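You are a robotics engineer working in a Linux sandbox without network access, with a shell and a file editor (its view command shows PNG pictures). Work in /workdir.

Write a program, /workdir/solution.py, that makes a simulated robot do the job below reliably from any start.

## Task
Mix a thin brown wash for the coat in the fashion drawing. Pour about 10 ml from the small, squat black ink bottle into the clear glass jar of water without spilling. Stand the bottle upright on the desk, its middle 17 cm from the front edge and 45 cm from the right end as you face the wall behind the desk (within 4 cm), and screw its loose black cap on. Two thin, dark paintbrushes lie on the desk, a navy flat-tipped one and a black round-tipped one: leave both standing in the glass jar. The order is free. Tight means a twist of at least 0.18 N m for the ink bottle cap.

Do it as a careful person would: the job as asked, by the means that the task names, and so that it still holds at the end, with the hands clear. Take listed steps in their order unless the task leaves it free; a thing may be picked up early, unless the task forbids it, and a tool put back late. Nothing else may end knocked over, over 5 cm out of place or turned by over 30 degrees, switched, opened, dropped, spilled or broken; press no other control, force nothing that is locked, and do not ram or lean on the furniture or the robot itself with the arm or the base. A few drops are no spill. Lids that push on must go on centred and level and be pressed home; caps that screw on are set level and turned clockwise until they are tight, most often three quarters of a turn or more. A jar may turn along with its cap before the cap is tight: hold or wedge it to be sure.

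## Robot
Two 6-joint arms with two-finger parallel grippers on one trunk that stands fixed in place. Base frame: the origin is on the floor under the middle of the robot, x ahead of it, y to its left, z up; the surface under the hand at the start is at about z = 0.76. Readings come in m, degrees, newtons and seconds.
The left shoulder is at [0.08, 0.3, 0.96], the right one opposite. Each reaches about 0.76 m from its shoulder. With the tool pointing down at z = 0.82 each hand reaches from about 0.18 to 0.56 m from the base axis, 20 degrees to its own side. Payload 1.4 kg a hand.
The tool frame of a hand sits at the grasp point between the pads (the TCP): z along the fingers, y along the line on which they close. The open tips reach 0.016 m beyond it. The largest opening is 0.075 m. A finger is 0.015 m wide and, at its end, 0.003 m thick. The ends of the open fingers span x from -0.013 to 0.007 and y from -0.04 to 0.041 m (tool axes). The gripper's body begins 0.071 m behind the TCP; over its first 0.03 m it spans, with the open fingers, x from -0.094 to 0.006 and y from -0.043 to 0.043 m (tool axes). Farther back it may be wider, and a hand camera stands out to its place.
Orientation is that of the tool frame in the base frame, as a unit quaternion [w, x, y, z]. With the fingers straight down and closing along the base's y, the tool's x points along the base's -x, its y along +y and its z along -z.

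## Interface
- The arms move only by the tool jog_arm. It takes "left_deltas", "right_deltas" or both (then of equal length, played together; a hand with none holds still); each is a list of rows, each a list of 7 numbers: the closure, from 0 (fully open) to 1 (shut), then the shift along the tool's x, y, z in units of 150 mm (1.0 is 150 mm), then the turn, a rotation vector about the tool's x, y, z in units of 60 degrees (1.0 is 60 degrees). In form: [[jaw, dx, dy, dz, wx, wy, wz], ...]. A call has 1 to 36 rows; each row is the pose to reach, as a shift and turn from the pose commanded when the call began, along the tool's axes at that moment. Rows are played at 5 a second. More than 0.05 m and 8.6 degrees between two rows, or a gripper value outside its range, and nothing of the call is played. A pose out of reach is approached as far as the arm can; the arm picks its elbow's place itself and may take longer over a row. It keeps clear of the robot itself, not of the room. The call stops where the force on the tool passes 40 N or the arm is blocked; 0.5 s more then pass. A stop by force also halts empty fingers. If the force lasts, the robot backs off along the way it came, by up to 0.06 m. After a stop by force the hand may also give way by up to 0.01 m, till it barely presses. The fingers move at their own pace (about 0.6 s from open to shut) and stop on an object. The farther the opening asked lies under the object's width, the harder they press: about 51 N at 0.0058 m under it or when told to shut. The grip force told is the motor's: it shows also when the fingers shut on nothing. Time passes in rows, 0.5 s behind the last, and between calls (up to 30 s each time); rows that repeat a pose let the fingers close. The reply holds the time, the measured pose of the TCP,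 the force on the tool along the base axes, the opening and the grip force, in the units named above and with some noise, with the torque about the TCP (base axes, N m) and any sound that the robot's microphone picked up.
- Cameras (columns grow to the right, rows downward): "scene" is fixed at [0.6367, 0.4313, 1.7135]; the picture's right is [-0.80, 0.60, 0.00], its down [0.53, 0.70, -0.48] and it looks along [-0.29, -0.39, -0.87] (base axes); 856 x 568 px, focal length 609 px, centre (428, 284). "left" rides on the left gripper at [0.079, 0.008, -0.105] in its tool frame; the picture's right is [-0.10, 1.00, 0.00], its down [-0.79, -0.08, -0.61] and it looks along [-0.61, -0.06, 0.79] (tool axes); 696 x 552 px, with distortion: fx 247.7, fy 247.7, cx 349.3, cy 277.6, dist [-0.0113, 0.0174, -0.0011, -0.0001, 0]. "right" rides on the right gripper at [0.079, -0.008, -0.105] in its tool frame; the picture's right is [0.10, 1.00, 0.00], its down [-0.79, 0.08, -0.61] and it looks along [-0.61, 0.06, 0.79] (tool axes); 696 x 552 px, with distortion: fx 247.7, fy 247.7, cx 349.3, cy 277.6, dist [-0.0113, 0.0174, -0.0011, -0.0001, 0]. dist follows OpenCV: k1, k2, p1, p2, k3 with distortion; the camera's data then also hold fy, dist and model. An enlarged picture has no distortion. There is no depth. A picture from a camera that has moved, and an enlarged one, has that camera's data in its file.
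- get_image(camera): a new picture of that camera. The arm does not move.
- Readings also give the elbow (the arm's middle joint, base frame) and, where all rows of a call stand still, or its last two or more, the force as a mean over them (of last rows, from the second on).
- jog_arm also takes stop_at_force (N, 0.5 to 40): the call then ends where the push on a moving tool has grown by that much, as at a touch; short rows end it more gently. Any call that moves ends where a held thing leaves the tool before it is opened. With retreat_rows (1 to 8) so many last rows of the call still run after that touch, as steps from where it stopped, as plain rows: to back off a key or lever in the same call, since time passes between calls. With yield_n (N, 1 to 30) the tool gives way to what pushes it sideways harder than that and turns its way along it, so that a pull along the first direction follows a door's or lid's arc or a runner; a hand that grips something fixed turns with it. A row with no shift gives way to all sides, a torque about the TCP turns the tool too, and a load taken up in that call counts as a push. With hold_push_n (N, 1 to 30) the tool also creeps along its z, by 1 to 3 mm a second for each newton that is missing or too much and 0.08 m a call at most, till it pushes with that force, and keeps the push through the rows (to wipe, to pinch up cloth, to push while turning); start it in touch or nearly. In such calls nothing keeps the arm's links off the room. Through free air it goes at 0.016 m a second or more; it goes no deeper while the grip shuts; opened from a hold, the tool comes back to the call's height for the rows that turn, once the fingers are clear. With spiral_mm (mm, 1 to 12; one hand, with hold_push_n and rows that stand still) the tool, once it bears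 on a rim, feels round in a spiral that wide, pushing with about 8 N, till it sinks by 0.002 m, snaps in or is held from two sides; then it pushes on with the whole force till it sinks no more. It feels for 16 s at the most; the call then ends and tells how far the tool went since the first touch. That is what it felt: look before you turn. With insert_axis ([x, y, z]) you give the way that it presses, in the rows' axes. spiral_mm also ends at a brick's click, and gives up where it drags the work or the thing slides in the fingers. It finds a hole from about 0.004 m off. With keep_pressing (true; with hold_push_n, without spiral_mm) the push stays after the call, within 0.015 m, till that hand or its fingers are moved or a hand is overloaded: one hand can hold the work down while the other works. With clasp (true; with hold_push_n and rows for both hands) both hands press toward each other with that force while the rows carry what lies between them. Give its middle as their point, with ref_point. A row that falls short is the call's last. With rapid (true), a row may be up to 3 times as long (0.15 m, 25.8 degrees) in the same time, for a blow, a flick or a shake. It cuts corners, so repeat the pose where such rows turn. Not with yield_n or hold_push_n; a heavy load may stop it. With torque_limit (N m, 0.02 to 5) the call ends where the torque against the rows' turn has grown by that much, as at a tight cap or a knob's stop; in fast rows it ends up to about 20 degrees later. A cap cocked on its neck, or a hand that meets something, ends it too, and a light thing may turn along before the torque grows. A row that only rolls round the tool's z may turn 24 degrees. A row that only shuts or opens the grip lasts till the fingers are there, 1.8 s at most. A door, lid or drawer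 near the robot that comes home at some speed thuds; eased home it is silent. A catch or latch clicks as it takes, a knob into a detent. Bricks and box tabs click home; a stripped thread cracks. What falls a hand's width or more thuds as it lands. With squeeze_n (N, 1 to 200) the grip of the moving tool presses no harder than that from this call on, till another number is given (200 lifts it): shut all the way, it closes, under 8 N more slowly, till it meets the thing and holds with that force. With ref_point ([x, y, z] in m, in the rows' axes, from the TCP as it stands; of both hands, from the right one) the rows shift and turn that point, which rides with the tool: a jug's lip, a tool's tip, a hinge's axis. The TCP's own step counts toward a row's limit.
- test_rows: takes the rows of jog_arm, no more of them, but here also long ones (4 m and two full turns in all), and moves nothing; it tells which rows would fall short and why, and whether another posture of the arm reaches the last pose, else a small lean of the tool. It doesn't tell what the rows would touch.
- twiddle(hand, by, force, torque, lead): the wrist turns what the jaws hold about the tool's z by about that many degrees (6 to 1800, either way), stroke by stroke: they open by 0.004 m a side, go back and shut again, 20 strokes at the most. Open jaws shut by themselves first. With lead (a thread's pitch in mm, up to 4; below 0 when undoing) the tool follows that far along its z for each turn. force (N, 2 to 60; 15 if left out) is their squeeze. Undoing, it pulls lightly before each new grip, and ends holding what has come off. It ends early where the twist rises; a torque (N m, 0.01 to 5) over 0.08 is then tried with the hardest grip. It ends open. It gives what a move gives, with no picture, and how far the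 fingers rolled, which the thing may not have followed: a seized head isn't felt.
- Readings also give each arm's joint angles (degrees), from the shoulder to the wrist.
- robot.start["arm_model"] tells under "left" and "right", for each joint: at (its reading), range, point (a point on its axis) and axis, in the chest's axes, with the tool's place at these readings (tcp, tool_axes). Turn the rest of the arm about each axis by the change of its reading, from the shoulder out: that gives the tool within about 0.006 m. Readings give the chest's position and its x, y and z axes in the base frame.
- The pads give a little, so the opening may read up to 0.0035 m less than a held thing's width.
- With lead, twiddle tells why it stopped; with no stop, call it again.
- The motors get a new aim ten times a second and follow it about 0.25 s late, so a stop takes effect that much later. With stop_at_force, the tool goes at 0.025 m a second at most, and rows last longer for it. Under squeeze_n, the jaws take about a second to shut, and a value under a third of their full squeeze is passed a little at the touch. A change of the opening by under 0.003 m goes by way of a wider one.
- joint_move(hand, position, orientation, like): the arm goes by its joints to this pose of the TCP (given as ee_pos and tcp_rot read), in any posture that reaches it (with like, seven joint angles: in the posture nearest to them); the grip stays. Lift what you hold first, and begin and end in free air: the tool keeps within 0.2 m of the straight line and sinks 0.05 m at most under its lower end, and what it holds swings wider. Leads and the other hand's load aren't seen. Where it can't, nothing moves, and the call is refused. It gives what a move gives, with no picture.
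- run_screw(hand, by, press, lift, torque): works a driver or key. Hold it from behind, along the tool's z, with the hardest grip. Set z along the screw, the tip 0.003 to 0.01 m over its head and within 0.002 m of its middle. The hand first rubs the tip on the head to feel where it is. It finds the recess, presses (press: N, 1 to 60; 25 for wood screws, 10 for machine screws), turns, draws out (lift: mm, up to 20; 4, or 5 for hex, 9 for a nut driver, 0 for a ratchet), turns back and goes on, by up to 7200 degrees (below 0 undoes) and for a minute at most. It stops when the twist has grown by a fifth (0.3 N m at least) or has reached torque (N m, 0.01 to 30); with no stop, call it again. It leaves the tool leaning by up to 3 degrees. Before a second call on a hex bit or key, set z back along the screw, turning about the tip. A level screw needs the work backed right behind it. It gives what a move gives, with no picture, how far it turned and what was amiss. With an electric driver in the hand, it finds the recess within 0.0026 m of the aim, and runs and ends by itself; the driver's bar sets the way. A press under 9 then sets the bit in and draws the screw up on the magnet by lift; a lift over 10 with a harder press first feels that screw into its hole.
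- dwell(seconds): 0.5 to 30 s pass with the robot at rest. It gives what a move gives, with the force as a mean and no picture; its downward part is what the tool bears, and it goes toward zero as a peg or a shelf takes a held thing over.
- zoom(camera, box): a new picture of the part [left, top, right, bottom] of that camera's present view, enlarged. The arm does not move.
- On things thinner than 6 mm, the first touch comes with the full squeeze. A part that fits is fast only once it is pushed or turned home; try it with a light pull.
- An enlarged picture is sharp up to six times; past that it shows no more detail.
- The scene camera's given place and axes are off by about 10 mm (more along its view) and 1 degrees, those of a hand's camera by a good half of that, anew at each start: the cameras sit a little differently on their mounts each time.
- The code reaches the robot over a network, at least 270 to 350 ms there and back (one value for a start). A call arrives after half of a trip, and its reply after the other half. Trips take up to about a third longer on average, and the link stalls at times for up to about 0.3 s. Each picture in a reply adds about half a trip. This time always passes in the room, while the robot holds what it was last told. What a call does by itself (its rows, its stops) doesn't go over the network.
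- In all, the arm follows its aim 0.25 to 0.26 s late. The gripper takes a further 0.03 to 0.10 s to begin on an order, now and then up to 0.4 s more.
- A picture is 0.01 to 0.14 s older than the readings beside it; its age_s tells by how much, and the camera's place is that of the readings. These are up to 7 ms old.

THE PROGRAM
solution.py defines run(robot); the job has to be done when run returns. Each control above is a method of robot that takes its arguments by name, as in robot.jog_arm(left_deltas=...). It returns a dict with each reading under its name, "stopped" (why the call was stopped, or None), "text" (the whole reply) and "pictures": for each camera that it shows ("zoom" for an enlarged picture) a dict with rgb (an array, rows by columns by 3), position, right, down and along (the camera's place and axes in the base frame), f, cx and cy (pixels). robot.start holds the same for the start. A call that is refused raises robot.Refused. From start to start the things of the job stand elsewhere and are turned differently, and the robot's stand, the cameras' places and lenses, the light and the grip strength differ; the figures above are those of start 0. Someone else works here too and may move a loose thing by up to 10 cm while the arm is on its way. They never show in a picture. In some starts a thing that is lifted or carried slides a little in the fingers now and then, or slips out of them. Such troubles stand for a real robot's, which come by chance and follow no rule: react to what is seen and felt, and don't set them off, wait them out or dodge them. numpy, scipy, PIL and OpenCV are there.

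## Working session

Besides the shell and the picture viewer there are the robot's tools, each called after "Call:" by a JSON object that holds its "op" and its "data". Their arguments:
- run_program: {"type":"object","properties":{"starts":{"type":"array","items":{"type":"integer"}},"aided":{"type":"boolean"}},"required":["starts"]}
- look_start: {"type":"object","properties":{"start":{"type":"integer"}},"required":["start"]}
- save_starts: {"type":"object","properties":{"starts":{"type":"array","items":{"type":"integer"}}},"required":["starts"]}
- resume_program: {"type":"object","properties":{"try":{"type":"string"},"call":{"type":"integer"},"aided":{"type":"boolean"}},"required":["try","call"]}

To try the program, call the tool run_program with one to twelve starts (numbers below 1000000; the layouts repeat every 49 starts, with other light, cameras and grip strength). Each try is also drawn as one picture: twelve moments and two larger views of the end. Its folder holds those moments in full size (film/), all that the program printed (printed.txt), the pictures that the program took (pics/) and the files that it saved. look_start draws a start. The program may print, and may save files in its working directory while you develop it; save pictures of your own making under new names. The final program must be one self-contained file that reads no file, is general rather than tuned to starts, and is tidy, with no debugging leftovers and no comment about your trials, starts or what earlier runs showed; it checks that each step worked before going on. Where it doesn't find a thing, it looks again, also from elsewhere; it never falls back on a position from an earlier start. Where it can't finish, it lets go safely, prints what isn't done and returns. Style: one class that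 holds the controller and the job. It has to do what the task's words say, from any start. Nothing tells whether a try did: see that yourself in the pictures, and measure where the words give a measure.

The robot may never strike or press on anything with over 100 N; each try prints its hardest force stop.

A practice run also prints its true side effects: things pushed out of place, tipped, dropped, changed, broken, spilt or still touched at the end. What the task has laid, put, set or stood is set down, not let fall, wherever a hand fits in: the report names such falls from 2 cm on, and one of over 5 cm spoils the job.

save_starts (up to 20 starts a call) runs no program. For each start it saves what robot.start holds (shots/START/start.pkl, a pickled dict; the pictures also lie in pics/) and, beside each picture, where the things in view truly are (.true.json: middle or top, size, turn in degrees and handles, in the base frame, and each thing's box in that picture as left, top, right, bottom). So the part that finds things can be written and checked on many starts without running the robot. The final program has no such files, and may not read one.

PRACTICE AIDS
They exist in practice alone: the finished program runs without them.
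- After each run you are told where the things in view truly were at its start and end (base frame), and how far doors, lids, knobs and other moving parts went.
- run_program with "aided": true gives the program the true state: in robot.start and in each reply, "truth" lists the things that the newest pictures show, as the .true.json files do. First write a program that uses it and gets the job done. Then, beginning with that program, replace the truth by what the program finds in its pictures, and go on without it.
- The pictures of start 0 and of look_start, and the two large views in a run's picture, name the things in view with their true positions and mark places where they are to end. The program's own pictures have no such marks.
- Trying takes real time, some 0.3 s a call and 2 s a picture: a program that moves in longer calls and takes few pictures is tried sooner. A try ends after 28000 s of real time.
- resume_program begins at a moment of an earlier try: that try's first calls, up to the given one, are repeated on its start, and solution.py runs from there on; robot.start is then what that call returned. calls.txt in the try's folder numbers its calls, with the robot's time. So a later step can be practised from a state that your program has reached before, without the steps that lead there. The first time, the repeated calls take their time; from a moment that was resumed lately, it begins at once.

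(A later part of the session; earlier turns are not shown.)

```bash
cd /workdir && sed -n 1,290p src/80_job.py
```

```text
    # ------------------------------------------------------------ pouring

    def pouring(self, hand, held, heading, tilt):
        """Tool poses that tip the bottle's mouth down over the jar, away from a heading. While the bottle is
        nearly upright it stays beside the jar, on the shoulder's side."""
        jar, t = self.place('jar'), np.radians(tilt)[..., None]
        home = (shoulder(hand) - jar) * (1, 1, 0)
        beside = max(np.linalg.norm(home) - 0.44, 0.08) * np.maximum(1 - t / np.radians(50), 0) * unit(home)
        height = JAR_HEIGHT + 0.006 + BOTTLE_HEIGHT * np.maximum(np.cos(t), 0) + (BOTTLE_WIDTH / 2 + LIP[0]) * np.sin(t)
        R = rot(EZ, heading) @ rot(EY, -tilt)
        return pose(R, jar + beside + THROW * rot(EZ, heading)[..., 0] + height * EZ - R @ LIP) @ inv(held.T)

    def best_pour(self, hand, held):
        """The score of the best heading to pour from, and that heading."""
        heading, tilt = np.meshgrid(np.arange(-180, 180, 7.5), (0, 15, 30, 45, 60, 75, POUR_TILT + 3), indexing='ij')
        poses = self.pouring(hand, held, heading, tilt)
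        score = self.ease(hand, poses, BOTTLE_WIDTH, ('bottle', 'other'), 0.004, loaded=False)
        score -= np.nan_to_num(np.abs(np.diff(self.solve(hand, poses), axis=1)).max((1, 2))) / 40
        return score.max(), heading[np.argmax(score), 0]

    def pour_plan(self):
        """The hand that pours and its grasp, after bringing the bottle nearer if need be."""
        for _ in range(3):
            plans = []
            for hand, lean in product(SIDE, (-8, 0, 8)):
                poses = self.grasps('bottle', [lean])
                score, grasp = self.best_grasp(hand, 'bottle', poses)
                pour = self.best_pour(hand, self.grasped('bottle', self.where['bottle'], poses[0]))[0]
                plans.append((score + pour - abs(lean) / 30, pour, hand, grasp))
            score, _, hand, grasp = max(plans, key=lambda plan: plan[0])
            if score > -9:
                return hand, grasp
            _, pour, hand, _ = max(plans, key=lambda plan: plan[1])
            if pour < -9:
                break
            self.carry('bottle', *self.working_spots(hand, 'bottle'))
        raise RuntimeError('no hand can pour from the bottle into the jar')

    def tipped(self, hand):
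        return np.degrees(np.arccos(np.clip((self.tcp(hand) @ self.held[hand].T)[2, 2], -1, 1)))

    def tip(self, hand, heading, tilt, speed):
        """Tips the bottle on from where it is."""
        tilts = np.linspace(self.tipped(hand), tilt, 3 + int(abs(tilt - self.tipped(hand))))
        path = self.solve(hand, self.pouring(hand, self.held[hand], np.full(len(tilts), heading), tilts))
        if joint_room(path).min() < -2 or self.follow(hand, np.r_[[self.joints(hand)], path[1:]], speed):
            raise RuntimeError('the bottle cannot be tipped')

    def in_seat(self, hand, seat):
        """Whether the bottle sits as it was grasped. A swivel about the fingers' line hardly changes its outline,
        but it then shows farther across them."""
        return self.measure_held(hand) and abs((inv(seat) @ self.held[hand].T)[0, 3]) < 0.0014

    def bring_to_jar(self, hand):
        """Carries the bottle upright to the jar's side; gives the heading to pour from."""
        for _ in range(4):
            score, heading = self.best_pour(hand, self.held[hand])
            if score < -9:
                break
            self.travel(hand, self.pouring(hand, self.held[hand], heading, np.zeros(())), level=True, speed=0.7)
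            if self.jar_in_place(OTHER[hand]):
                return heading
        raise RuntimeError('the bottle cannot be brought over the jar')

    def tip_out(self, hand, seat):
        """Tips the bottle to the angle at which 10 ml have run out: briskly, as a trickle would creep down its neck.
        Does not begin if the bottle has swivelled in the fingers; tells whether it has poured."""
        heading = self.bring_to_jar(hand)
        try:
            self.tip(hand, heading, 55, 0.6)
            if not self.in_seat(hand, seat):
                return False
            self.tip(hand, heading, 68, 0.3)
            self.settle(hand, self.pouring(hand, self.held[hand], heading, np.array(68.0)), 0.0015)
            self.tip(hand, heading, POUR_TILT, 0.5)
            self.call('dwell', seconds=3)
            self.check_hold(hand)
            return True
        finally:
            if self.holding(hand):
                self.tip(hand, heading, 0, 0.6)

    def ink_has_arrived(self, helper):
        """Looks whether the water has turned dark or, if the ink is slow to mix, has risen."""
        for views in self.jar_pictures(helper):
            T, support = fit_shape(views, pose(p=self.surface()), SURFACE, (0, 0, 0, 0.5, 0.5, 5), 0.006, 'pale', 0.06)
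            inky = find_inky_water(views, search_plan(self.desk, 0.002, self.surface()), self.level)
            if inky is not None or (support > 0.35 and T[2, 3] > self.level + 0.0006):
                return True
        return False

    def pour(self):
        """Pours, and stands the bottle ready for its cap. Tipping it to the same angle again adds nothing if the ink
        has run out already, so that is done once more at most."""
        hand, grasp = self.pour_plan()
        spots, home = self.capping_spots(), on_desk(self.place('bottle'))
        if not self.tip_out(hand, self.pick(hand, 'bottle', grasp)):
            return self.put(hand, home[None], np.zeros(1))
        self.pours += 1
        self.done.add('ink poured')
        self.put(hand, *spots)
        self.park(hand)
        if self.pours == 1 and not self.ink_has_arrived(hand):
            self.done.remove('ink poured')

    # ------------------------------------------------------------ fetching the cap

    def drag_cap(self, hand):
        """Draws a far cap nearer, the hand lying on its side and bearing on the far rim with its shut fingers; tells
        whether it could."""
        cap = on_desk(self.place('cap'))
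        toward = heading_of(cap - shoulder(hand))
        heading, lean, roll = grid(toward + np.arange(-45, 46, 7.5), np.arange(40, 63, 2.5), (-90, 90))
        R, way = leaning(heading, lean) @ rot(EZ, roll), rot(EZ, heading)[..., 0]
        poses = pose(R, cap + 0.02 * way + (CAP_HEIGHT + 0.001) * EZ - TIP * R[..., 2])
        waits, ends = shifted(poses, 0.04 * EZ - 0.065 * way), shifted(poses, -DRAG * way)
        score = self.ease(hand, np.stack([waits, shifted(poses, 0.015 * EZ), poses, ends], 1), 0, ('desk', 'other', 'cap'))
        track = cap - way[:, None] * np.linspace(0.02, DRAG, 7)[:, None]
        score += np.minimum(self.gap(track, ['cap']) / 0.02, 1).mean(1) - lean / 40 - np.abs(heading - toward) / 60
        if score.max() < -9:
            return False
        k = np.argmax(score)
        self.park(OTHER[hand])
        self.jar_in_place(OTHER[hand])
        begin = self.approach(hand, 'cap', poses[k], 0.04, waits[k])
        self.jaw[hand] = 0
        self.shift(hand, shifted(begin, 0.012 * EZ), tolerance=0.0015, point=TIP * EZ)
        self.shift(hand, begin, 0.15)
        self.bear_down(hand, 2.5)
        self.shift(hand, shifted(self.tcp(hand), -DRAG * way[k]), 0.15)
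        self.bear_down(hand, 0)
        self.shift(hand, shifted(self.tcp(hand), 0.02 * EZ), 0.2)
        self.shift(hand, shifted(self.tcp(hand), 0.02 * EZ - 0.06 * way[k]))
        self.grip(hand, 0.04)
        self.note('cap', shifted(self.where['cap'], -DRAG * way[k]))
        self.recheck(hand, 'cap')
        return True

    def meeting(self, hand):
        """A tool pose at which a hand holds out the cap, and one in the cap's frame for the other to take it."""
        other, n = OTHER[hand], 40000
        R = leaning(self.random.uniform(-150, 150, n), self.random.uniform(0, 100, n))
        gives = pose(R @ rot(EZ, self.random.uniform(-180, 180, n)),
                     self.random.uniform((0.24, -0.16, DESK + 0.04), (0.55, 0.16, DESK + 0.19), (n, 3)))
        takes = pose(rot(EZ, self.random.choice((-90, 90), n)), (CAP_HEIGHT - TIP) * EZ)
        q, p = (self.solve(arm, np.stack([T, backed(T, 0.05)], 1))
                for arm, T in ((hand, gives), (other, gives @ self.held[hand].T @ takes)))
        rough = np.minimum(np.minimum(joint_room(q).min(1), joint_room(p).min(1)) / 15, 1)
        rough = np.where(rough > 0.2, rough + 3 * (DESK - gives[:, 2, 3]), -99)
        best = np.argsort(-rough)[:300]
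        room = np.minimum(self.room(hand, q[best].reshape(-1, 6), ignore=('other',)),
                          self.room(other, p[best].reshape(-1, 6), 0.045, ('other',))).reshape(len(best), -1).min(1)
        score = rough[best] + np.where(room > 0.01, np.minimum(room / 0.03, 1), -99)
        for k in best[np.argsort(-score)[:np.sum(score > -9)]]:
            if min(self.room(other, p[k], 0.045, loaded=False, other=mine).min() for mine in q[k]) > 0.002:
                return gives[k], takes[k]
        raise RuntimeError('the hands find no place to meet')

    def hand_over(self, hand):
        """Passes the cap to the other hand, which takes it from its closed top."""
        other, held = OTHER[hand], self.held[hand]
        give, take = self.meeting(hand)
        self.travel(hand, give)
        self.measure_held(hand)
        self.jaw[other] = CAP_WIDTH + 0.02
        self.travel(other, backed(self.tcp(hand) @ held.T @ take, 0.05))
        self.measure_held(hand)
        T = self.tcp(hand) @ held.T
        self.shift(other, backed(T @ take, 0.025), tolerance=0.0015)
        self.shift(other, T @ take, 0.25, tolerance=0.0008)
        self.hold(other, 'cap', T, cap_at(on_desk((0, 0), CAP_HEIGHT)))
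        self.let_go(hand)
        self.shift(hand, backed(self.tcp(hand), 0.05))
        self.check_hold(other)
        self.park(hand)

    def turn_cap_over(self, hand):
        """Gets a cap that lies open side up into a hand, by way of the other; tells whether they could reach it."""
        for _ in range(3):
            score, grasp = self.best_grasp(OTHER[hand], 'cap', self.grasps('cap', np.arange(0, 53, 2.5)))
            if score > 0:
                self.pick(OTHER[hand], 'cap', grasp)
                self.hand_over(OTHER[hand])
                return True
            if not self.drag_cap(OTHER[hand]):
                break
        return False

    def fetch_cap(self, hand):
        """Gets the cap into a hand, open side away from it."""
        self.place('cap')
        if self.where['cap'][2, 2] > 0:
            if self.turn_cap_over(hand):
                return
            if not self.turn_cap_over(OTHER[hand]):
                raise RuntimeError('the cap is out of reach')
            self.put(OTHER[hand], *self.working_spots(hand, 'cap'))
        for _ in range(3):
            score, grasp = self.best_grasp(hand, 'cap', self.grasps('cap', [0]))
            if score > 0:
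                return self.pick(hand, 'cap', grasp)
            self.carry('cap', *self.working_spots(hand, 'cap'))
        raise RuntimeError('the cap cannot be grasped')

    # ------------------------------------------------------------ screwing the cap on

    def capping_spots(self):
        """Spots near the goal where the cap can be screwed on, if possible also tightened, and how good they are."""
        for hand in sorted(SIDE, key=lambda hand: np.linalg.norm(shoulder(hand) - apply(self.desk, GOAL))):
            spots, bonus = self.working_spots(hand, 'bottle')
            if len(spots):
                return self.bracing_spots(spots, bonus)
        raise RuntimeError('there is no free place for the bottle')

    def capping_plan(self):
        """The hand that turns the cap, its heading at the start of a stroke, and the stroke's angle."""
        for _ in range(3):
            spot = on_desk(self.place('bottle'))
            plans = [(hand, *(values[0] for values in self.sweeps(hand, spot[None]))) for hand in SIDE]
            plans = [plan for plan in plans if plan[2] >= 90]
            if plans:
                return min(plans, key=lambda plan: np.linalg.norm(shoulder(plan[0]) - apply(self.desk, GOAL)))
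            self.carry('bottle', *self.capping_spots())
        raise RuntimeError('no hand can turn the cap')

    def over_neck(self, hand, heading, height):
        """The tool pose that holds the cap level over the bottle, with its top at a height."""
        return cap_at(on_desk(self.place('bottle'), height), heading) @ inv(self.held[hand].T)

    def lay_cap_on(self, hand, heading):
        """Lays the cap on the bottle's neck; tells whether it has gone over it."""
        self.travel(hand, self.over_neck(hand, heading, 0.12))
        if not self.measure_held(hand):
            raise RuntimeError('the cap does not sit well in the hand')
        self.look(hand)
        self.recheck(hand, 'bottle')
        self.shift(hand, self.over_neck(hand, heading, 0.085), 0.6)
        self.recheck(hand, 'bottle')
        rim = apply(self.held[hand].T, CAP_HEIGHT * EZ)
        self.shift(hand, self.over_neck(hand, heading, 0.065), tolerance=0.0006, point=rim)
        self.shift(hand, self.over_neck(hand, heading, 0.053), 0.15)
        self.bear_down(hand, 6)
        self.bear_down(hand, 10)
        if (self.tcp(hand) @ self.held[hand].T)[2, 3] > DESK + 0.0565:
            self.bear_down(hand, 0)
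            self.shift(hand, self.over_neck(hand, heading, 0.1), 0.3)
            return False
        return True

    def turn_cap(self, hand, heading, sweep):
        """Turns the cap clockwise, pressing on it so that the desk holds the bottle, and lets go of it."""
        held = self.held[hand]
        try:
            self.bear_down(hand, 14)
            poses = cap_at((self.tcp(hand) @ held.T)[:3, 3], heading - np.linspace(0, sweep, 60)) @ inv(held.T)
            if self.follow(hand, self.solve(hand, poses)):
                raise RuntimeError('the cap cannot be turned')
        finally:
            self.bear_down(hand, 0)
            self.note('bottle', pose(p=on_desk((self.tcp(hand) @ held.T)[:3, 3])))
            self.let_go(hand)
            self.slide(hand, hover(self.tcp(hand)))

    def start_cap(self):
        """Sets the cap on the bottle and gives it its first turn."""
        hand, heading, sweep = self.capping_plan()
        self.fetch_cap(hand)
        if not any(self.lay_cap_on(hand, heading) for _ in range(3)):
            raise RuntimeError('the cap does not go over the neck')
        self.done.add('cap on')
        self.turn_cap(hand, heading, sweep)
        self.turned += sweep

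    def run_cap_down(self):
        """Turns the cap to the end of its thread, where the bottle begins to turn along."""
        while self.turned < THREAD:
            hand, heading, sweep = self.capping_plan()
            sweep = min(sweep, THREAD + 15 - self.turned)
            self.park(OTHER[hand])
            grasp = cap_at(on_desk(self.place('bottle'), CAPPED_HEIGHT - BITE + TIP), heading)
            self.close_in(hand, 'bottle', grasp, CAP_WIDTH + CLEARANCE)
            self.hold(hand, 'cap', cap_at(self.place('bottle') + CAPPED_HEIGHT * EZ))
            self.turn_cap(hand, heading, sweep)
            self.turned += sweep
        self.recheck(hand, 'bottle')
        self.done.add('cap screwed down')

    # ------------------------------------------------------------ tightening the cap
```

```bash
cd /workdir && sed -n 290,520p src/80_job.py; cat src/90_run.py; cat dev/full.py dev/devbase.py
```

```text
    def best_brace(self, spot):
        """How well one hand can turn the cap of a bottle at a spot while the other, facing it, holds the body:
        the score, the turning hand, its tool pose at the start of a stroke, and the other's tool pose."""
        heading, lean, low = grid(np.arange(-180, 180, 7.5), (-30, -40), (50, 54))
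        R = leaning(heading + np.array([[STROKE], [-STROKE]]), lean)
        first, last = pose(R, spot + 0.0425 * EZ - TIP * R[..., 2])
        holds = pinches(spot + 0.01 * EZ - 0.004 * rot(EZ, heading)[..., 0], leaning(heading, low))
        turns, holds = np.stack([first, last, hover(first)], 1), np.stack([holds, aside(holds), hover(holds)], 1)
        plans = []
        for hand in SIDE:
            score = self.ease(OTHER[hand], holds, BOTTLE_WIDTH + 0.02, ('bottle', 'other', 'desk'))
            good = np.nonzero(score > 0)[0]
            if len(good):
                score[good] += self.ease(hand, turns[good], CAP_WIDTH + 0.014, ('bottle', 'other'), 0.005, loaded=False)
            plans += [(score[k] - 2, hand, k) for k in good if score[k] > 0]
        for score, hand, k in sorted(plans, reverse=True)[:12]:
            q, p = self.solve(hand, turns[k]), self.solve(OTHER[hand], holds[k])
            if all(self.room(hand, q[:n], CAP_WIDTH, ('bottle', 'fingers'), False, p[j]).min() > 0.002
                   for n, j in ((2, 0), (3, 1))):
                return score, hand, first[k], holds[k, 0]
        return -99, None, None, None

    def bracing_spots(self, spots, bonus):
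        """The best few of some spots, near the goal, at which the cap can be tightened; all if there is none."""
        far = np.linalg.norm(spots - apply(self.desk, GOAL), axis=1)
        bonus = bonus - 4 * far + 1.5 * (far < 0.021)
        good = list(islice((k for k in np.argsort(-bonus)[:150] if self.best_brace(spots[k])[0] > 0.8), 3))
        return (spots[good], bonus[good]) if good else (spots, bonus)

    def twist(self, hand):
        return self.now[hand + '_torque'][2]

    def ratchet(self, hand):
        """Turns the cap while the other hand holds the bottle, and back with the bottle let go, till two strokes
        in a row have ended at the twist of a tight cap."""
        other, begin, tight = OTHER[hand], self.tcp(hand), 0
        angles = np.linspace(0, 2 * STROKE, 29)
        path = self.solve(hand, pivot(rot(EZ, -angles), apply(begin, TIP * EZ)) @ begin)
        for _ in range(18):
            self.shut(other, 'bottle', BOTTLE_WIDTH)
            for k in range(0, 28, 4):
                if self.follow(hand, path[k:k + 5], 0.3) or self.twist(hand) > TIGHT:
                    break
            tight = tight + 1 if self.twist(hand) > TIGHT else 0
            self.send(hand, [self.joints(hand)] * 2)
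            self.grip(other, BOTTLE_WIDTH + 0.014)
            if tight == 2:
                return
            self.follow(hand, path[k + 4::-1], 0.6)
        raise RuntimeError('the cap does not get tight')

    def tighten_cap(self):
        for _ in range(3):
            score, hand, turn, hold = self.best_brace(on_desk(self.place('bottle')))
            if score > -9:
                break
            spots = self.free_spots('bottle')
            self.carry('bottle', *self.bracing_spots(spots, np.zeros(len(spots))))
        else:
            raise RuntimeError('the hands cannot both reach the bottle')
        other, turn = OTHER[hand], inv(self.where['bottle']) @ turn
        self.park(hand)
        self.jar_in_place(hand)
        hold = self.approach(other, 'bottle', hold, BOTTLE_WIDTH + 0.02)
        self.shift(other, aside(hold))
        self.close_in(hand, 'bottle', self.where['bottle'] @ turn, CAP_WIDTH + 0.014)
        try:
            self.shut(hand, 'cap', CAP_WIDTH)
            self.shift(other, hold, 0.25, tolerance=0.001, point=TIP * EZ)
            self.ratchet(hand)
            self.done.add('cap tight')
        finally:
            self.grip(other, BOTTLE_WIDTH + 0.02)
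            self.slide(other, aside(hold))
            self.grip(hand, CAP_WIDTH + 0.014)
            self.slide(hand, hover(self.tcp(hand)))
        self.recheck(hand, 'bottle')
        self.park(hand)
        self.park(other)

    def stand_bottle(self):
        offsets = np.stack(grid(*[np.linspace(-0.016, 0.016, 5)] * 2, [0]), -1)
        for _ in range(4):
            if np.linalg.norm((self.place('bottle') - apply(self.desk, GOAL))[:2]) < 0.027:
                return self.done.add('bottle in its place')
            self.carry('bottle', apply(self.desk, GOAL + offsets), -100 * np.linalg.norm(offsets, axis=1))
        raise RuntimeError('the bottle cannot be brought to its place')

    # ------------------------------------------------------------ the brushes

    def dips(self):
        """Poses of a brush that stands in the jar, leaning a little toward the rim, spun about itself in every way."""
        azimuth, tilt, spin = grid(np.arange(0, 360, 45), (7, 15, 23), HEADINGS)
        tips = self.place('jar') - 0.065 * np.tan(np.radians(tilt))[:, None] * rot(EZ, azimuth)[..., 0]
        return pose(rot(EZ, azimuth) @ rot(EY, tilt) @ rot(EZ, spin - azimuth), tips + (JAR_FLOOR + 0.002) * EZ)

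    def best_dip(self, hand, held):
        """The score of the best way to stand a brush in the jar, and the tool's poses above and in it."""
        dips = self.dips()
        inside = dips @ inv(held.T)
        poses = np.stack([shifted(inside, self.place('jar') + (JAR_HEIGHT + 0.02) * EZ - dips[:, :3, 3]), inside], 1)
        rough = np.minimum(joint_room(self.solve(hand, poses)).min(1) / 15, 1) - tilt_of(dips) / 60
        best = np.argsort(-rough + self.random.uniform(0, 0.3, len(rough)))[:60]
        score = self.ease(hand, poses[best], 0.02, ('other',), 0.005, loaded=False) - tilt_of(dips[best]) / 60
        return score.max(), poses[best[np.argmax(score)]]

    def brush_grips(self, name):
        """The grasps with which a brush can be stood in the jar, wherever it lies, as score, hand and tool pose."""
        grasps, grips = self.grasps(name, np.arange(-30, 51, 10)), []
        for hand, grasp in product(SIDE, grasps[(inv(self.where[name]) @ grasps)[:, 2, 3] > 0.11]):
            score = self.best_dip(hand, self.grasped(name, self.where[name], grasp))[0] - tilt_of(grasp) / 100
            if score > -9:
                grips.append((score, hand, grasp))
        return sorted(grips, key=lambda grip: -grip[0])

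    def brush_ease(self, hand, grasps):
        return self.ease(hand, np.stack([grasps, hover(grasps)], 1), 2 * BRUSH_RADIUS + CLEARANCE, ('desk', 'other'))

    def brush_plan(self, name):
        """The hand and the grasp that take a brush to the jar, after laying it down anew if need be."""
        for _ in range(3):
            grips = self.brush_grips(name)
            if not grips:
                break
            scores = [score + self.brush_ease(hand, grasp[None])[0] for score, hand, grasp in grips]
            if max(scores) > -9:
                return grips[np.argmax(scores)][1:]
            spots = self.free_spots(name)
            moves, bonus = placings(spots) @ pose(p=self.place(name) * (-1, -1, 0)), -9.0
            for score, hand, grasp in grips[:4]:
                ease = np.full(len(moves), -99.0)
                best = np.argsort(-joint_room(self.solve(hand, hover(moves @ grasp))))[:1000]
                ease[best] = self.brush_ease(hand, moves[best] @ grasp)
                bonus = np.maximum(bonus, score + 2 * ease)
            self.carry(name, spots, bonus.reshape(len(spots), -1))
        raise RuntimeError(f'no hand can take the {name} to the jar')

    def see_standing(self, name):
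        """Looks whether a brush stands in the jar; it then becomes an obstacle."""
        jar = self.place('jar')
        hand = min(SIDE, key=lambda hand: np.linalg.norm(shoulder(hand) - jar))
        self.posts['handles'], views = (jar, 0.075, DESK + BRUSHES[name][3]), []
        try:
            self.park(OTHER[hand])
            for _ in range(2):
                views += self.observe(hand, jar + 0.12 * EZ, views)
            self.park(hand)
        finally:
            del self.posts['handles']
        views.append(self.zoom('scene', self.scene, around(jar + 0.12 * EZ, 0.12), 140))
        T = find_standing([view for view in views if view is not None], jar, name)
        if T is not None:
            self.standing[name] = inv(self.where['jar']) @ T
            self.note('jar', self.where['jar'])
        return T is not None

    def dip_brush(self, name):
        """Takes a brush off the desk, lowers it into the jar, lets go and draws the hand up along it."""
        hand, grasp = self.brush_plan(name)
        self.pick(hand, name, grasp)
        for _ in range(4):
            score, (above, inside) = self.best_dip(hand, self.held[hand])
            if score < -9:
                raise RuntimeError(f'the {name} cannot be brought into the jar')
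            self.travel(hand, above, speed=0.8)
            if self.jar_in_place(OTHER[hand]):
                break
        self.check_hold(hand)
        self.settle(hand, above, 0.002)
        if self.slide(hand, inside, 0.35, tolerance=0.002):
            self.shift(hand, above)
            raise RuntimeError(f'the {name} does not go into the jar')
        self.let_go(hand)
        self.shift(hand, above, 0.35)

    def stand_brush(self, name):
        if name in self.where or not self.see_standing(name):
            self.dip_brush(name)
            if not self.see_standing(name):
                raise RuntimeError(f'the {name} is not to be seen in the jar')
        self.done.add(f'{name} in the jar')

    # ------------------------------------------------------------ the job

    def recover(self):
        """Sets down what the hands hold and draws them back; where the things are has to be seen anew."""
        for hand in sorted(SIDE, key=self.holding):
            self.anchor(hand)
            if self.holding(hand):
                spots = self.free_spots(self.held[hand].name)
                self.put(hand, spots, -5 * np.linalg.norm(spots - self.tcp(hand)[:3, 3], axis=1))
            elif self.room(hand, self.joints(hand))[0] < 0.02:
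                self.slide(hand, hover(self.tcp(hand)))
            self.park(hand)
        self.where.clear()
        self.troubled = False

    def attempt(self, step, *arguments):
        """Runs a step, after clearing up behind one that failed."""
        try:
            if self.troubled:
                self.recover()
            step(*arguments)
        except (RuntimeError, self.robot.Refused) as trouble:
            print(f'Trouble: {trouble}.')
            self.troubled = True

    def begin(self):
        self.take_stock(self.survey())
        self.done.add('desk surveyed')

    def work(self):
        steps = (('desk surveyed', None, self.begin),
                 ('ink poured', 'desk surveyed', self.pour),
                 ('cap on', 'desk surveyed', self.start_cap),
                 ('cap screwed down', 'cap on', self.run_cap_down),
                 ('cap tight', 'cap screwed down', self.tighten_cap),
                 ('bottle in its place', 'desk surveyed', self.stand_bottle),
                 *((f'{name} in the jar', 'desk surveyed', self.stand_brush, name) for name in BRUSHES))
        for goal, need, *step in steps:
            for _ in range(6):
                if goal not in self.done and need in self.done | {None} and self.now['time_s'] < PATIENCE:
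                    self.attempt(*step)
        for hand in SIDE:
            self.attempt(self.park, hand)
        missing = [step[0] for step in steps if step[0] not in self.done]
        print('Not done: ' + ', '.join(missing) + '.' if missing else 'The job is done.')


def run(robot):
    InkWash(robot).work()

def run(robot):
    job = resumed(Talk, robot)[0] if robot.start['time_s'] > 1 else Talk(robot)
    job.t0, job.troubles = robot.start['time_s'], 0
    try: job.work()
    except Exception: traceback.print_exc(file=__import__('sys').stdout, limit=-2)
    job.say('END', job.done, np.round(apply(inv(job.desk), job.where['bottle'][:3, 3]), 3) if 'bottle' in job.where else None)


# ================= dev harness
import pickle, time, traceback, os


def START0():
    return pickle.load(open('/workdir/shots/0/start.pkl', 'rb'))


class Slim(pickle.Pickler):
    def reducer_override(self, o):
        if isinstance(o, SimpleNamespace) and hasattr(o, 'rgb'):
            return SimpleNamespace, (), {k: v for k, v in vars(o).items() if not (isinstance(v, np.ndarray) and v.shape[:2] == o.rgb.shape[:2] and k not in ('rgb', 'clear'))}
        return NotImplemented


def views_in(o):
    if isinstance(o, SimpleNamespace) and hasattr(o, 'rgb'): yield o
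    elif isinstance(o, dict):
        for v in o.values(): yield from views_in(v)
    elif isinstance(o, (list, tuple)):
        for v in o: yield from views_in(v)


def fatten(v):
    if not hasattr(v, 'light'):
        for k, x in vars(make_view(dict(rgb=v.rgb, f=v.f, cx=0, cy=0), v.T)).items():
            if not hasattr(v, k): setattr(v, k, x)


class Dev(InkWash):
    count = 0
    log = None

    def call(self, name, **a):
        r = super().call(name, **a)
        self.count += 1
        if self.log is not None and 'left_ee_pos' in r:
            self.log.append(dict(n=self.count, name=name, args={k: v for k, v in a.items() if 'deltas' not in k},
                                 r={k: v for k, v in r.items() if k not in ('pictures',)},
                                 aim={h: np.array(self.aim[h]) for h in SIDE}))
        return r

    def dump(self, name, **extra):
        d = {k: v for k, v in vars(self).items() if k not in ('robot',)}
        d['count'] = self.count
        d['plan'] = None
        with open(name + '.pkl', 'wb') as f:
            Slim(f).dump((d, extra))
        print('DUMP', name, 'after call', self.count, 't', self.now['time_s'])

    @classmethod
    def restore(cls, robot, path):
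        self = cls.__new__(cls)
        d, extra = pickle.load(open(path, 'rb'))
        d.pop('lead', None); d.pop('load', None); d.setdefault('command', dict(d['aim']))
        InkWash.__init__(self, SimpleNamespace(start=START0())); d.pop('plan'); vars(self).update(d)
        for v in views_in((d, extra)): fatten(v)
        self.fixes = [SimpleNamespace(hand=v.hand, q=v.q, slack=v.slack, T=v.T, **vars(v.match)) if hasattr(v, 'match') else v for v in self.fixes]
        self.robot = robot
        return self, extra


def save(name, view):
    cv2.imwrite(name + '.png', np.ascontiguousarray(view.rgb[..., ::-1]))

def tru(reply, *names):
    return [t for t in reply.get('truth', []) if any(n in t['name'] for n in names)]

np.set_printoptions(precision=3, suppress=True, linewidth=200)


def setup(robot, path):
    job, ex = Dev.restore(robot, path); job.log = []
    views = ex['tiles'] + ex['views']
    job.desk = find_desk([ex['whole']] + views)[0]; job.floor = DESK + 0.008
    pl = search_plan(job.desk, 0.002)
    job.water = find_jar(views, pl); job.jar = on_desk(job.water); job.bottle = find_bottle(views, pl)
    job.cap = find_cap(views, search_plan(job.desk, 0.001))
    job.posts = dict(jar=(job.jar, 0.042, DESK + 0.11), bottle=(job.bottle, 0.024, DESK + 0.05))
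    desk, known = from_above(views, job.plan, 0.004, ('desk',))
    lit = ((desk < 0.5) & known & (np.linalg.norm(job.plan.points - job.cap, axis=-1) > 0.0165)).astype(np.float32)
    job.litter = cv2.GaussianBlur(lit, (0, 0), 1.5)
    return job


def marked(name, view, T, profile):
    im = np.ascontiguousarray(view.rgb[..., ::-1]).copy()
    for p in project(view, outline(view, T, profile)[0]): cv2.circle(im, tuple(int(x) for x in np.clip(p + .5, -99, 9999)), 1, (0, 255, 0), -1)
    cv2.imwrite(name + '.png', im)


def close(job, name, hand, T, spread, profile=CAP, more=()):
    v = job.zoom(hand, job.camera(hand), around(apply(T, profile[-1, 1] / 2 * EZ), profile[:, 0].max() + 0.015), 116)
    N, sup = fit_shape([v, *more], T, profile, spread, 0.005)
    marked(name, v, N, profile); D = inv(T) @ N
    print(name, 'sup %.2f' % sup, D[:3, 3] * 1000, turn_of(D[:3, :3]))
    return N


def state(job, h, tag='', names=('ink bottle',)):
    r = job.now; T = job.tcp(h)
    print(tag, 'p', np.round(T[:3, 3] * 1000, 1), 'yaw %.1f tilt %.1f' % (heading_of(T[:3, 0]), np.degrees(np.arccos(-T[2, 2]))), 'lead', np.round(job.lead(h), 2), 'F', r.get(h + '_mean force', r[h + '_force']), 'M', r[h + '_torque'], r['stopped'] or '',
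          [(t['centre'], t['yaw'], t['tilt']) for t in tru(r, *names)], [l for l in r['text'].split('\n') if 'sound' in l or 'heard' in l])


def key_of(r): return np.r_[r['time_s'] / 1000, r['left_ee_pos'], r['right_ee_pos']]


def resumed(cls, robot):
    import glob
    k = key_of(robot.start)
    best = min(glob.glob('/workdir/runs/*/*.key'), key=lambda f: (round(np.abs(np.loadtxt(f) - k).max(), 5), -os.path.getmtime(f)))
    print('resuming', best, np.abs(np.loadtxt(best) - k).max())
    job, ex = cls.restore(robot, best[:-4] + '.pkl'); job.log = None
    return job, ex


TRUE = {'bottle': 'ink bottle', 'cap': 'ink bottle cap', 'jar': 'jar of clean water', 'black brush': 'black round brush', 'navy brush': 'navy flat brush'}


class Talk(Dev):
    shots = 0
    def say(self, *a): print('[%d %.0fs]' % (self.count, self.now['time_s']), *a)
    def dump(self, name, **extra):
        vars(self).pop('last', None)
        super().dump(name, **extra); np.savetxt(name + '.key', key_of(self.now))
    def call(self, name, **a):
        r = super().call(name, **a)
        for l in r.get('text', '').split('\n'):
            if 'sound' in l.lower() or 'heard' in l or 'microphone' in l: self.say('SOUND', l)
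        if r.get('stopped'): self.say('STOPPED', r['stopped'])
        if r.get('truth') and 'pictures' in r and r['pictures']: self.truth = {t['name']: t for t in r['truth']}
        return r
    def true(self, name):
        t = getattr(self, 'truth', {}).get(TRUE[name]); return t and (t['centre'], t.get('yaw'), t.get('tilt'))
    def zoom(self, *a):
        self.last = super().zoom(*a); return self.last
    def close_up(self, hand, name, T, *a, **k):
        global fit_shape
        real, got = fit_shape, []
        def spy(*a, **k): r = real(*a, **k); got.append((a[0], *r)); return r
        fit_shape = spy
        try: N = super().close_up(hand, name, T, *a, **k)
        finally: fit_shape = real
        for views, M, sup in got:
            D = inv(T) @ M
            for i, v in enumerate(views): marked('c%03d_%d_%s' % (self.count, i, name[:5]), v, M, self.shape(name))
            self.say('close', hand, name, 'held' if self.held[hand] and self.held[hand].name == name else '', 'sup %.2f' % sup, np.round(D[:3, 3] * 1000, 1), np.round(turn_of(D[:3, :3]), 1), 'at', np.round(M[:3, 3], 4), 'tilt %.1f' % tilt_of(M), self.true(name) or '')
        return N
    def jar_in_place(self, *a):
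        global find_jar
        real, b = find_jar, self.surface()
        def spy(views, *a): w = real(views, *a); self.say('jar', len(views), None if w is None else np.round((w - b) * 1000, 1)); return w
        find_jar = spy
        try: d = super().jar_in_place(*a)
        finally: find_jar = real
        if not d: self.say('JAR MOVED', np.round(self.place('jar'), 4), self.true('jar') or '')
        return d
    def ink_has_arrived(self, *a):
        d = super().ink_has_arrived(*a); self.say('ink arrived', d); return d
    def settle(self, hand, T, tolerance=0.0008, *a, **k):
        d = super().settle(hand, T, tolerance, *a, **k)
        if d > tolerance + 0.0005: self.say('UNSETTLED', hand, '%.1f' % (d * 1000), np.round((T - self.tcp(hand))[:3, 3] * 1000, 1), 'q', np.round(self.joints(hand), 1), 'lead', np.round(self.lead(hand), 1), 'F', self.now[hand + '_force'], self.now['text'][:150].split('\n')[0])
        return d
    def hold(self, hand, name, *a, **k):
        try: return super().hold(hand, name, *a, **k)
        finally: self.say('hold', hand, name, self.opening(hand), self.now[hand + '_finger_force'], 'lean %.0f' % tilt_of(self.tcp(hand)), 'F', self.now[hand + '_force'])
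    def grip(self, hand, opening, *a, **k):
        r = super().grip(hand, opening, *a, **k)
        if opening == 0: self.say('shut', hand, r, self.now[hand + '_finger_force'], 'tip z %.1f' % (apply(self.tcp(hand), TIP * EZ)[2] * 1000 - 760))
        return r
    def twist(self, hand):
        m = super().twist(hand); o = OTHER[hand]
        if getattr(self, 'said', None) != self.count:
            self.say('twist %.2f other %.2f' % (m, self.now[o + '_torque'][2]), 'lead', np.round(self.lead(hand), 1), np.round(self.lead(o), 1), 'F', self.now[hand + '_force'], self.now[o + '_force'], 'M', self.now[hand + '_torque'], 'open', self.opening(hand), self.opening(o))
        self.said = self.count
        return m
    def bear_down(self, hand, force):
        super().bear_down(hand, force); h = self.held[hand]
        self.say('press', force, self.now[hand + '_force'], 'M', self.now[hand + '_torque'], 'z %.1f' % (((self.tcp(hand) @ h.T) if h else self.tcp(hand))[2, 3] * 1000 - 760))
    def tip(self, hand, *a):
        super().tip(hand, *a); self.say('tip', a, '%.1f' % self.tipped(hand), 'lip', np.round((apply(self.tcp(hand) @ self.held[hand].T, LIP) - self.place('jar')) * 1000, 1))
    def take_stock(self, views):
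        super().take_stock(views); self.say('stock', {k: np.round(T[:3, 3], 3).tolist() for k, T in self.where.items()}, 'level %.4f' % (self.level or 0), 'cap z', self.where['cap'][2, 2] if 'cap' in self.where else None)
    def see_standing(self, name):
        n = super().see_standing(name); self.say('standing', name, n, n and 'tilt %.0f' % tilt_of(self.standing[name])); return n
    def attempt(self, step, *a):
        if self.now['time_s'] - self.t0 > LIMIT: raise SystemError('time')
        def logged(*a):
            try: step(*a)
            except Exception:
                traceback.print_exc(file=__import__('sys').stdout, limit=-4); raise
        super().attempt(logged, *a)
        if self.troubled:
            self.troubles += 1; self.dump('trouble%03d' % self.count)
            if self.troubles > TROUBLES: raise SystemError('troubles')
    def recover(self):
        try: super().recover()
        except Exception:
            traceback.print_exc(file=__import__('sys').stdout, limit=-4); raise


def staged(name):
    def method(self, *a, **k):
        if name in STAGES: self.dump('%s%03d' % (name, self.count))
        self.say('>', name, *[x for x in a if isinstance(x, str)])
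        return getattr(super(Talk, self), name)(*a, **k)
    setattr(Talk, name, method)
STAGES = ('pour', 'start_cap', 'run_cap_down', 'tighten_cap', 'stand_bottle', 'stand_brush')
for _n in STAGES + ('pick', 'put', 'drag_cap', 'hand_over', 'lay_cap_on', 'turn_cap', 'carry', 'let_go', 'look_around'): staged(_n)
LIMIT, TROUBLES = 1000, 4
```

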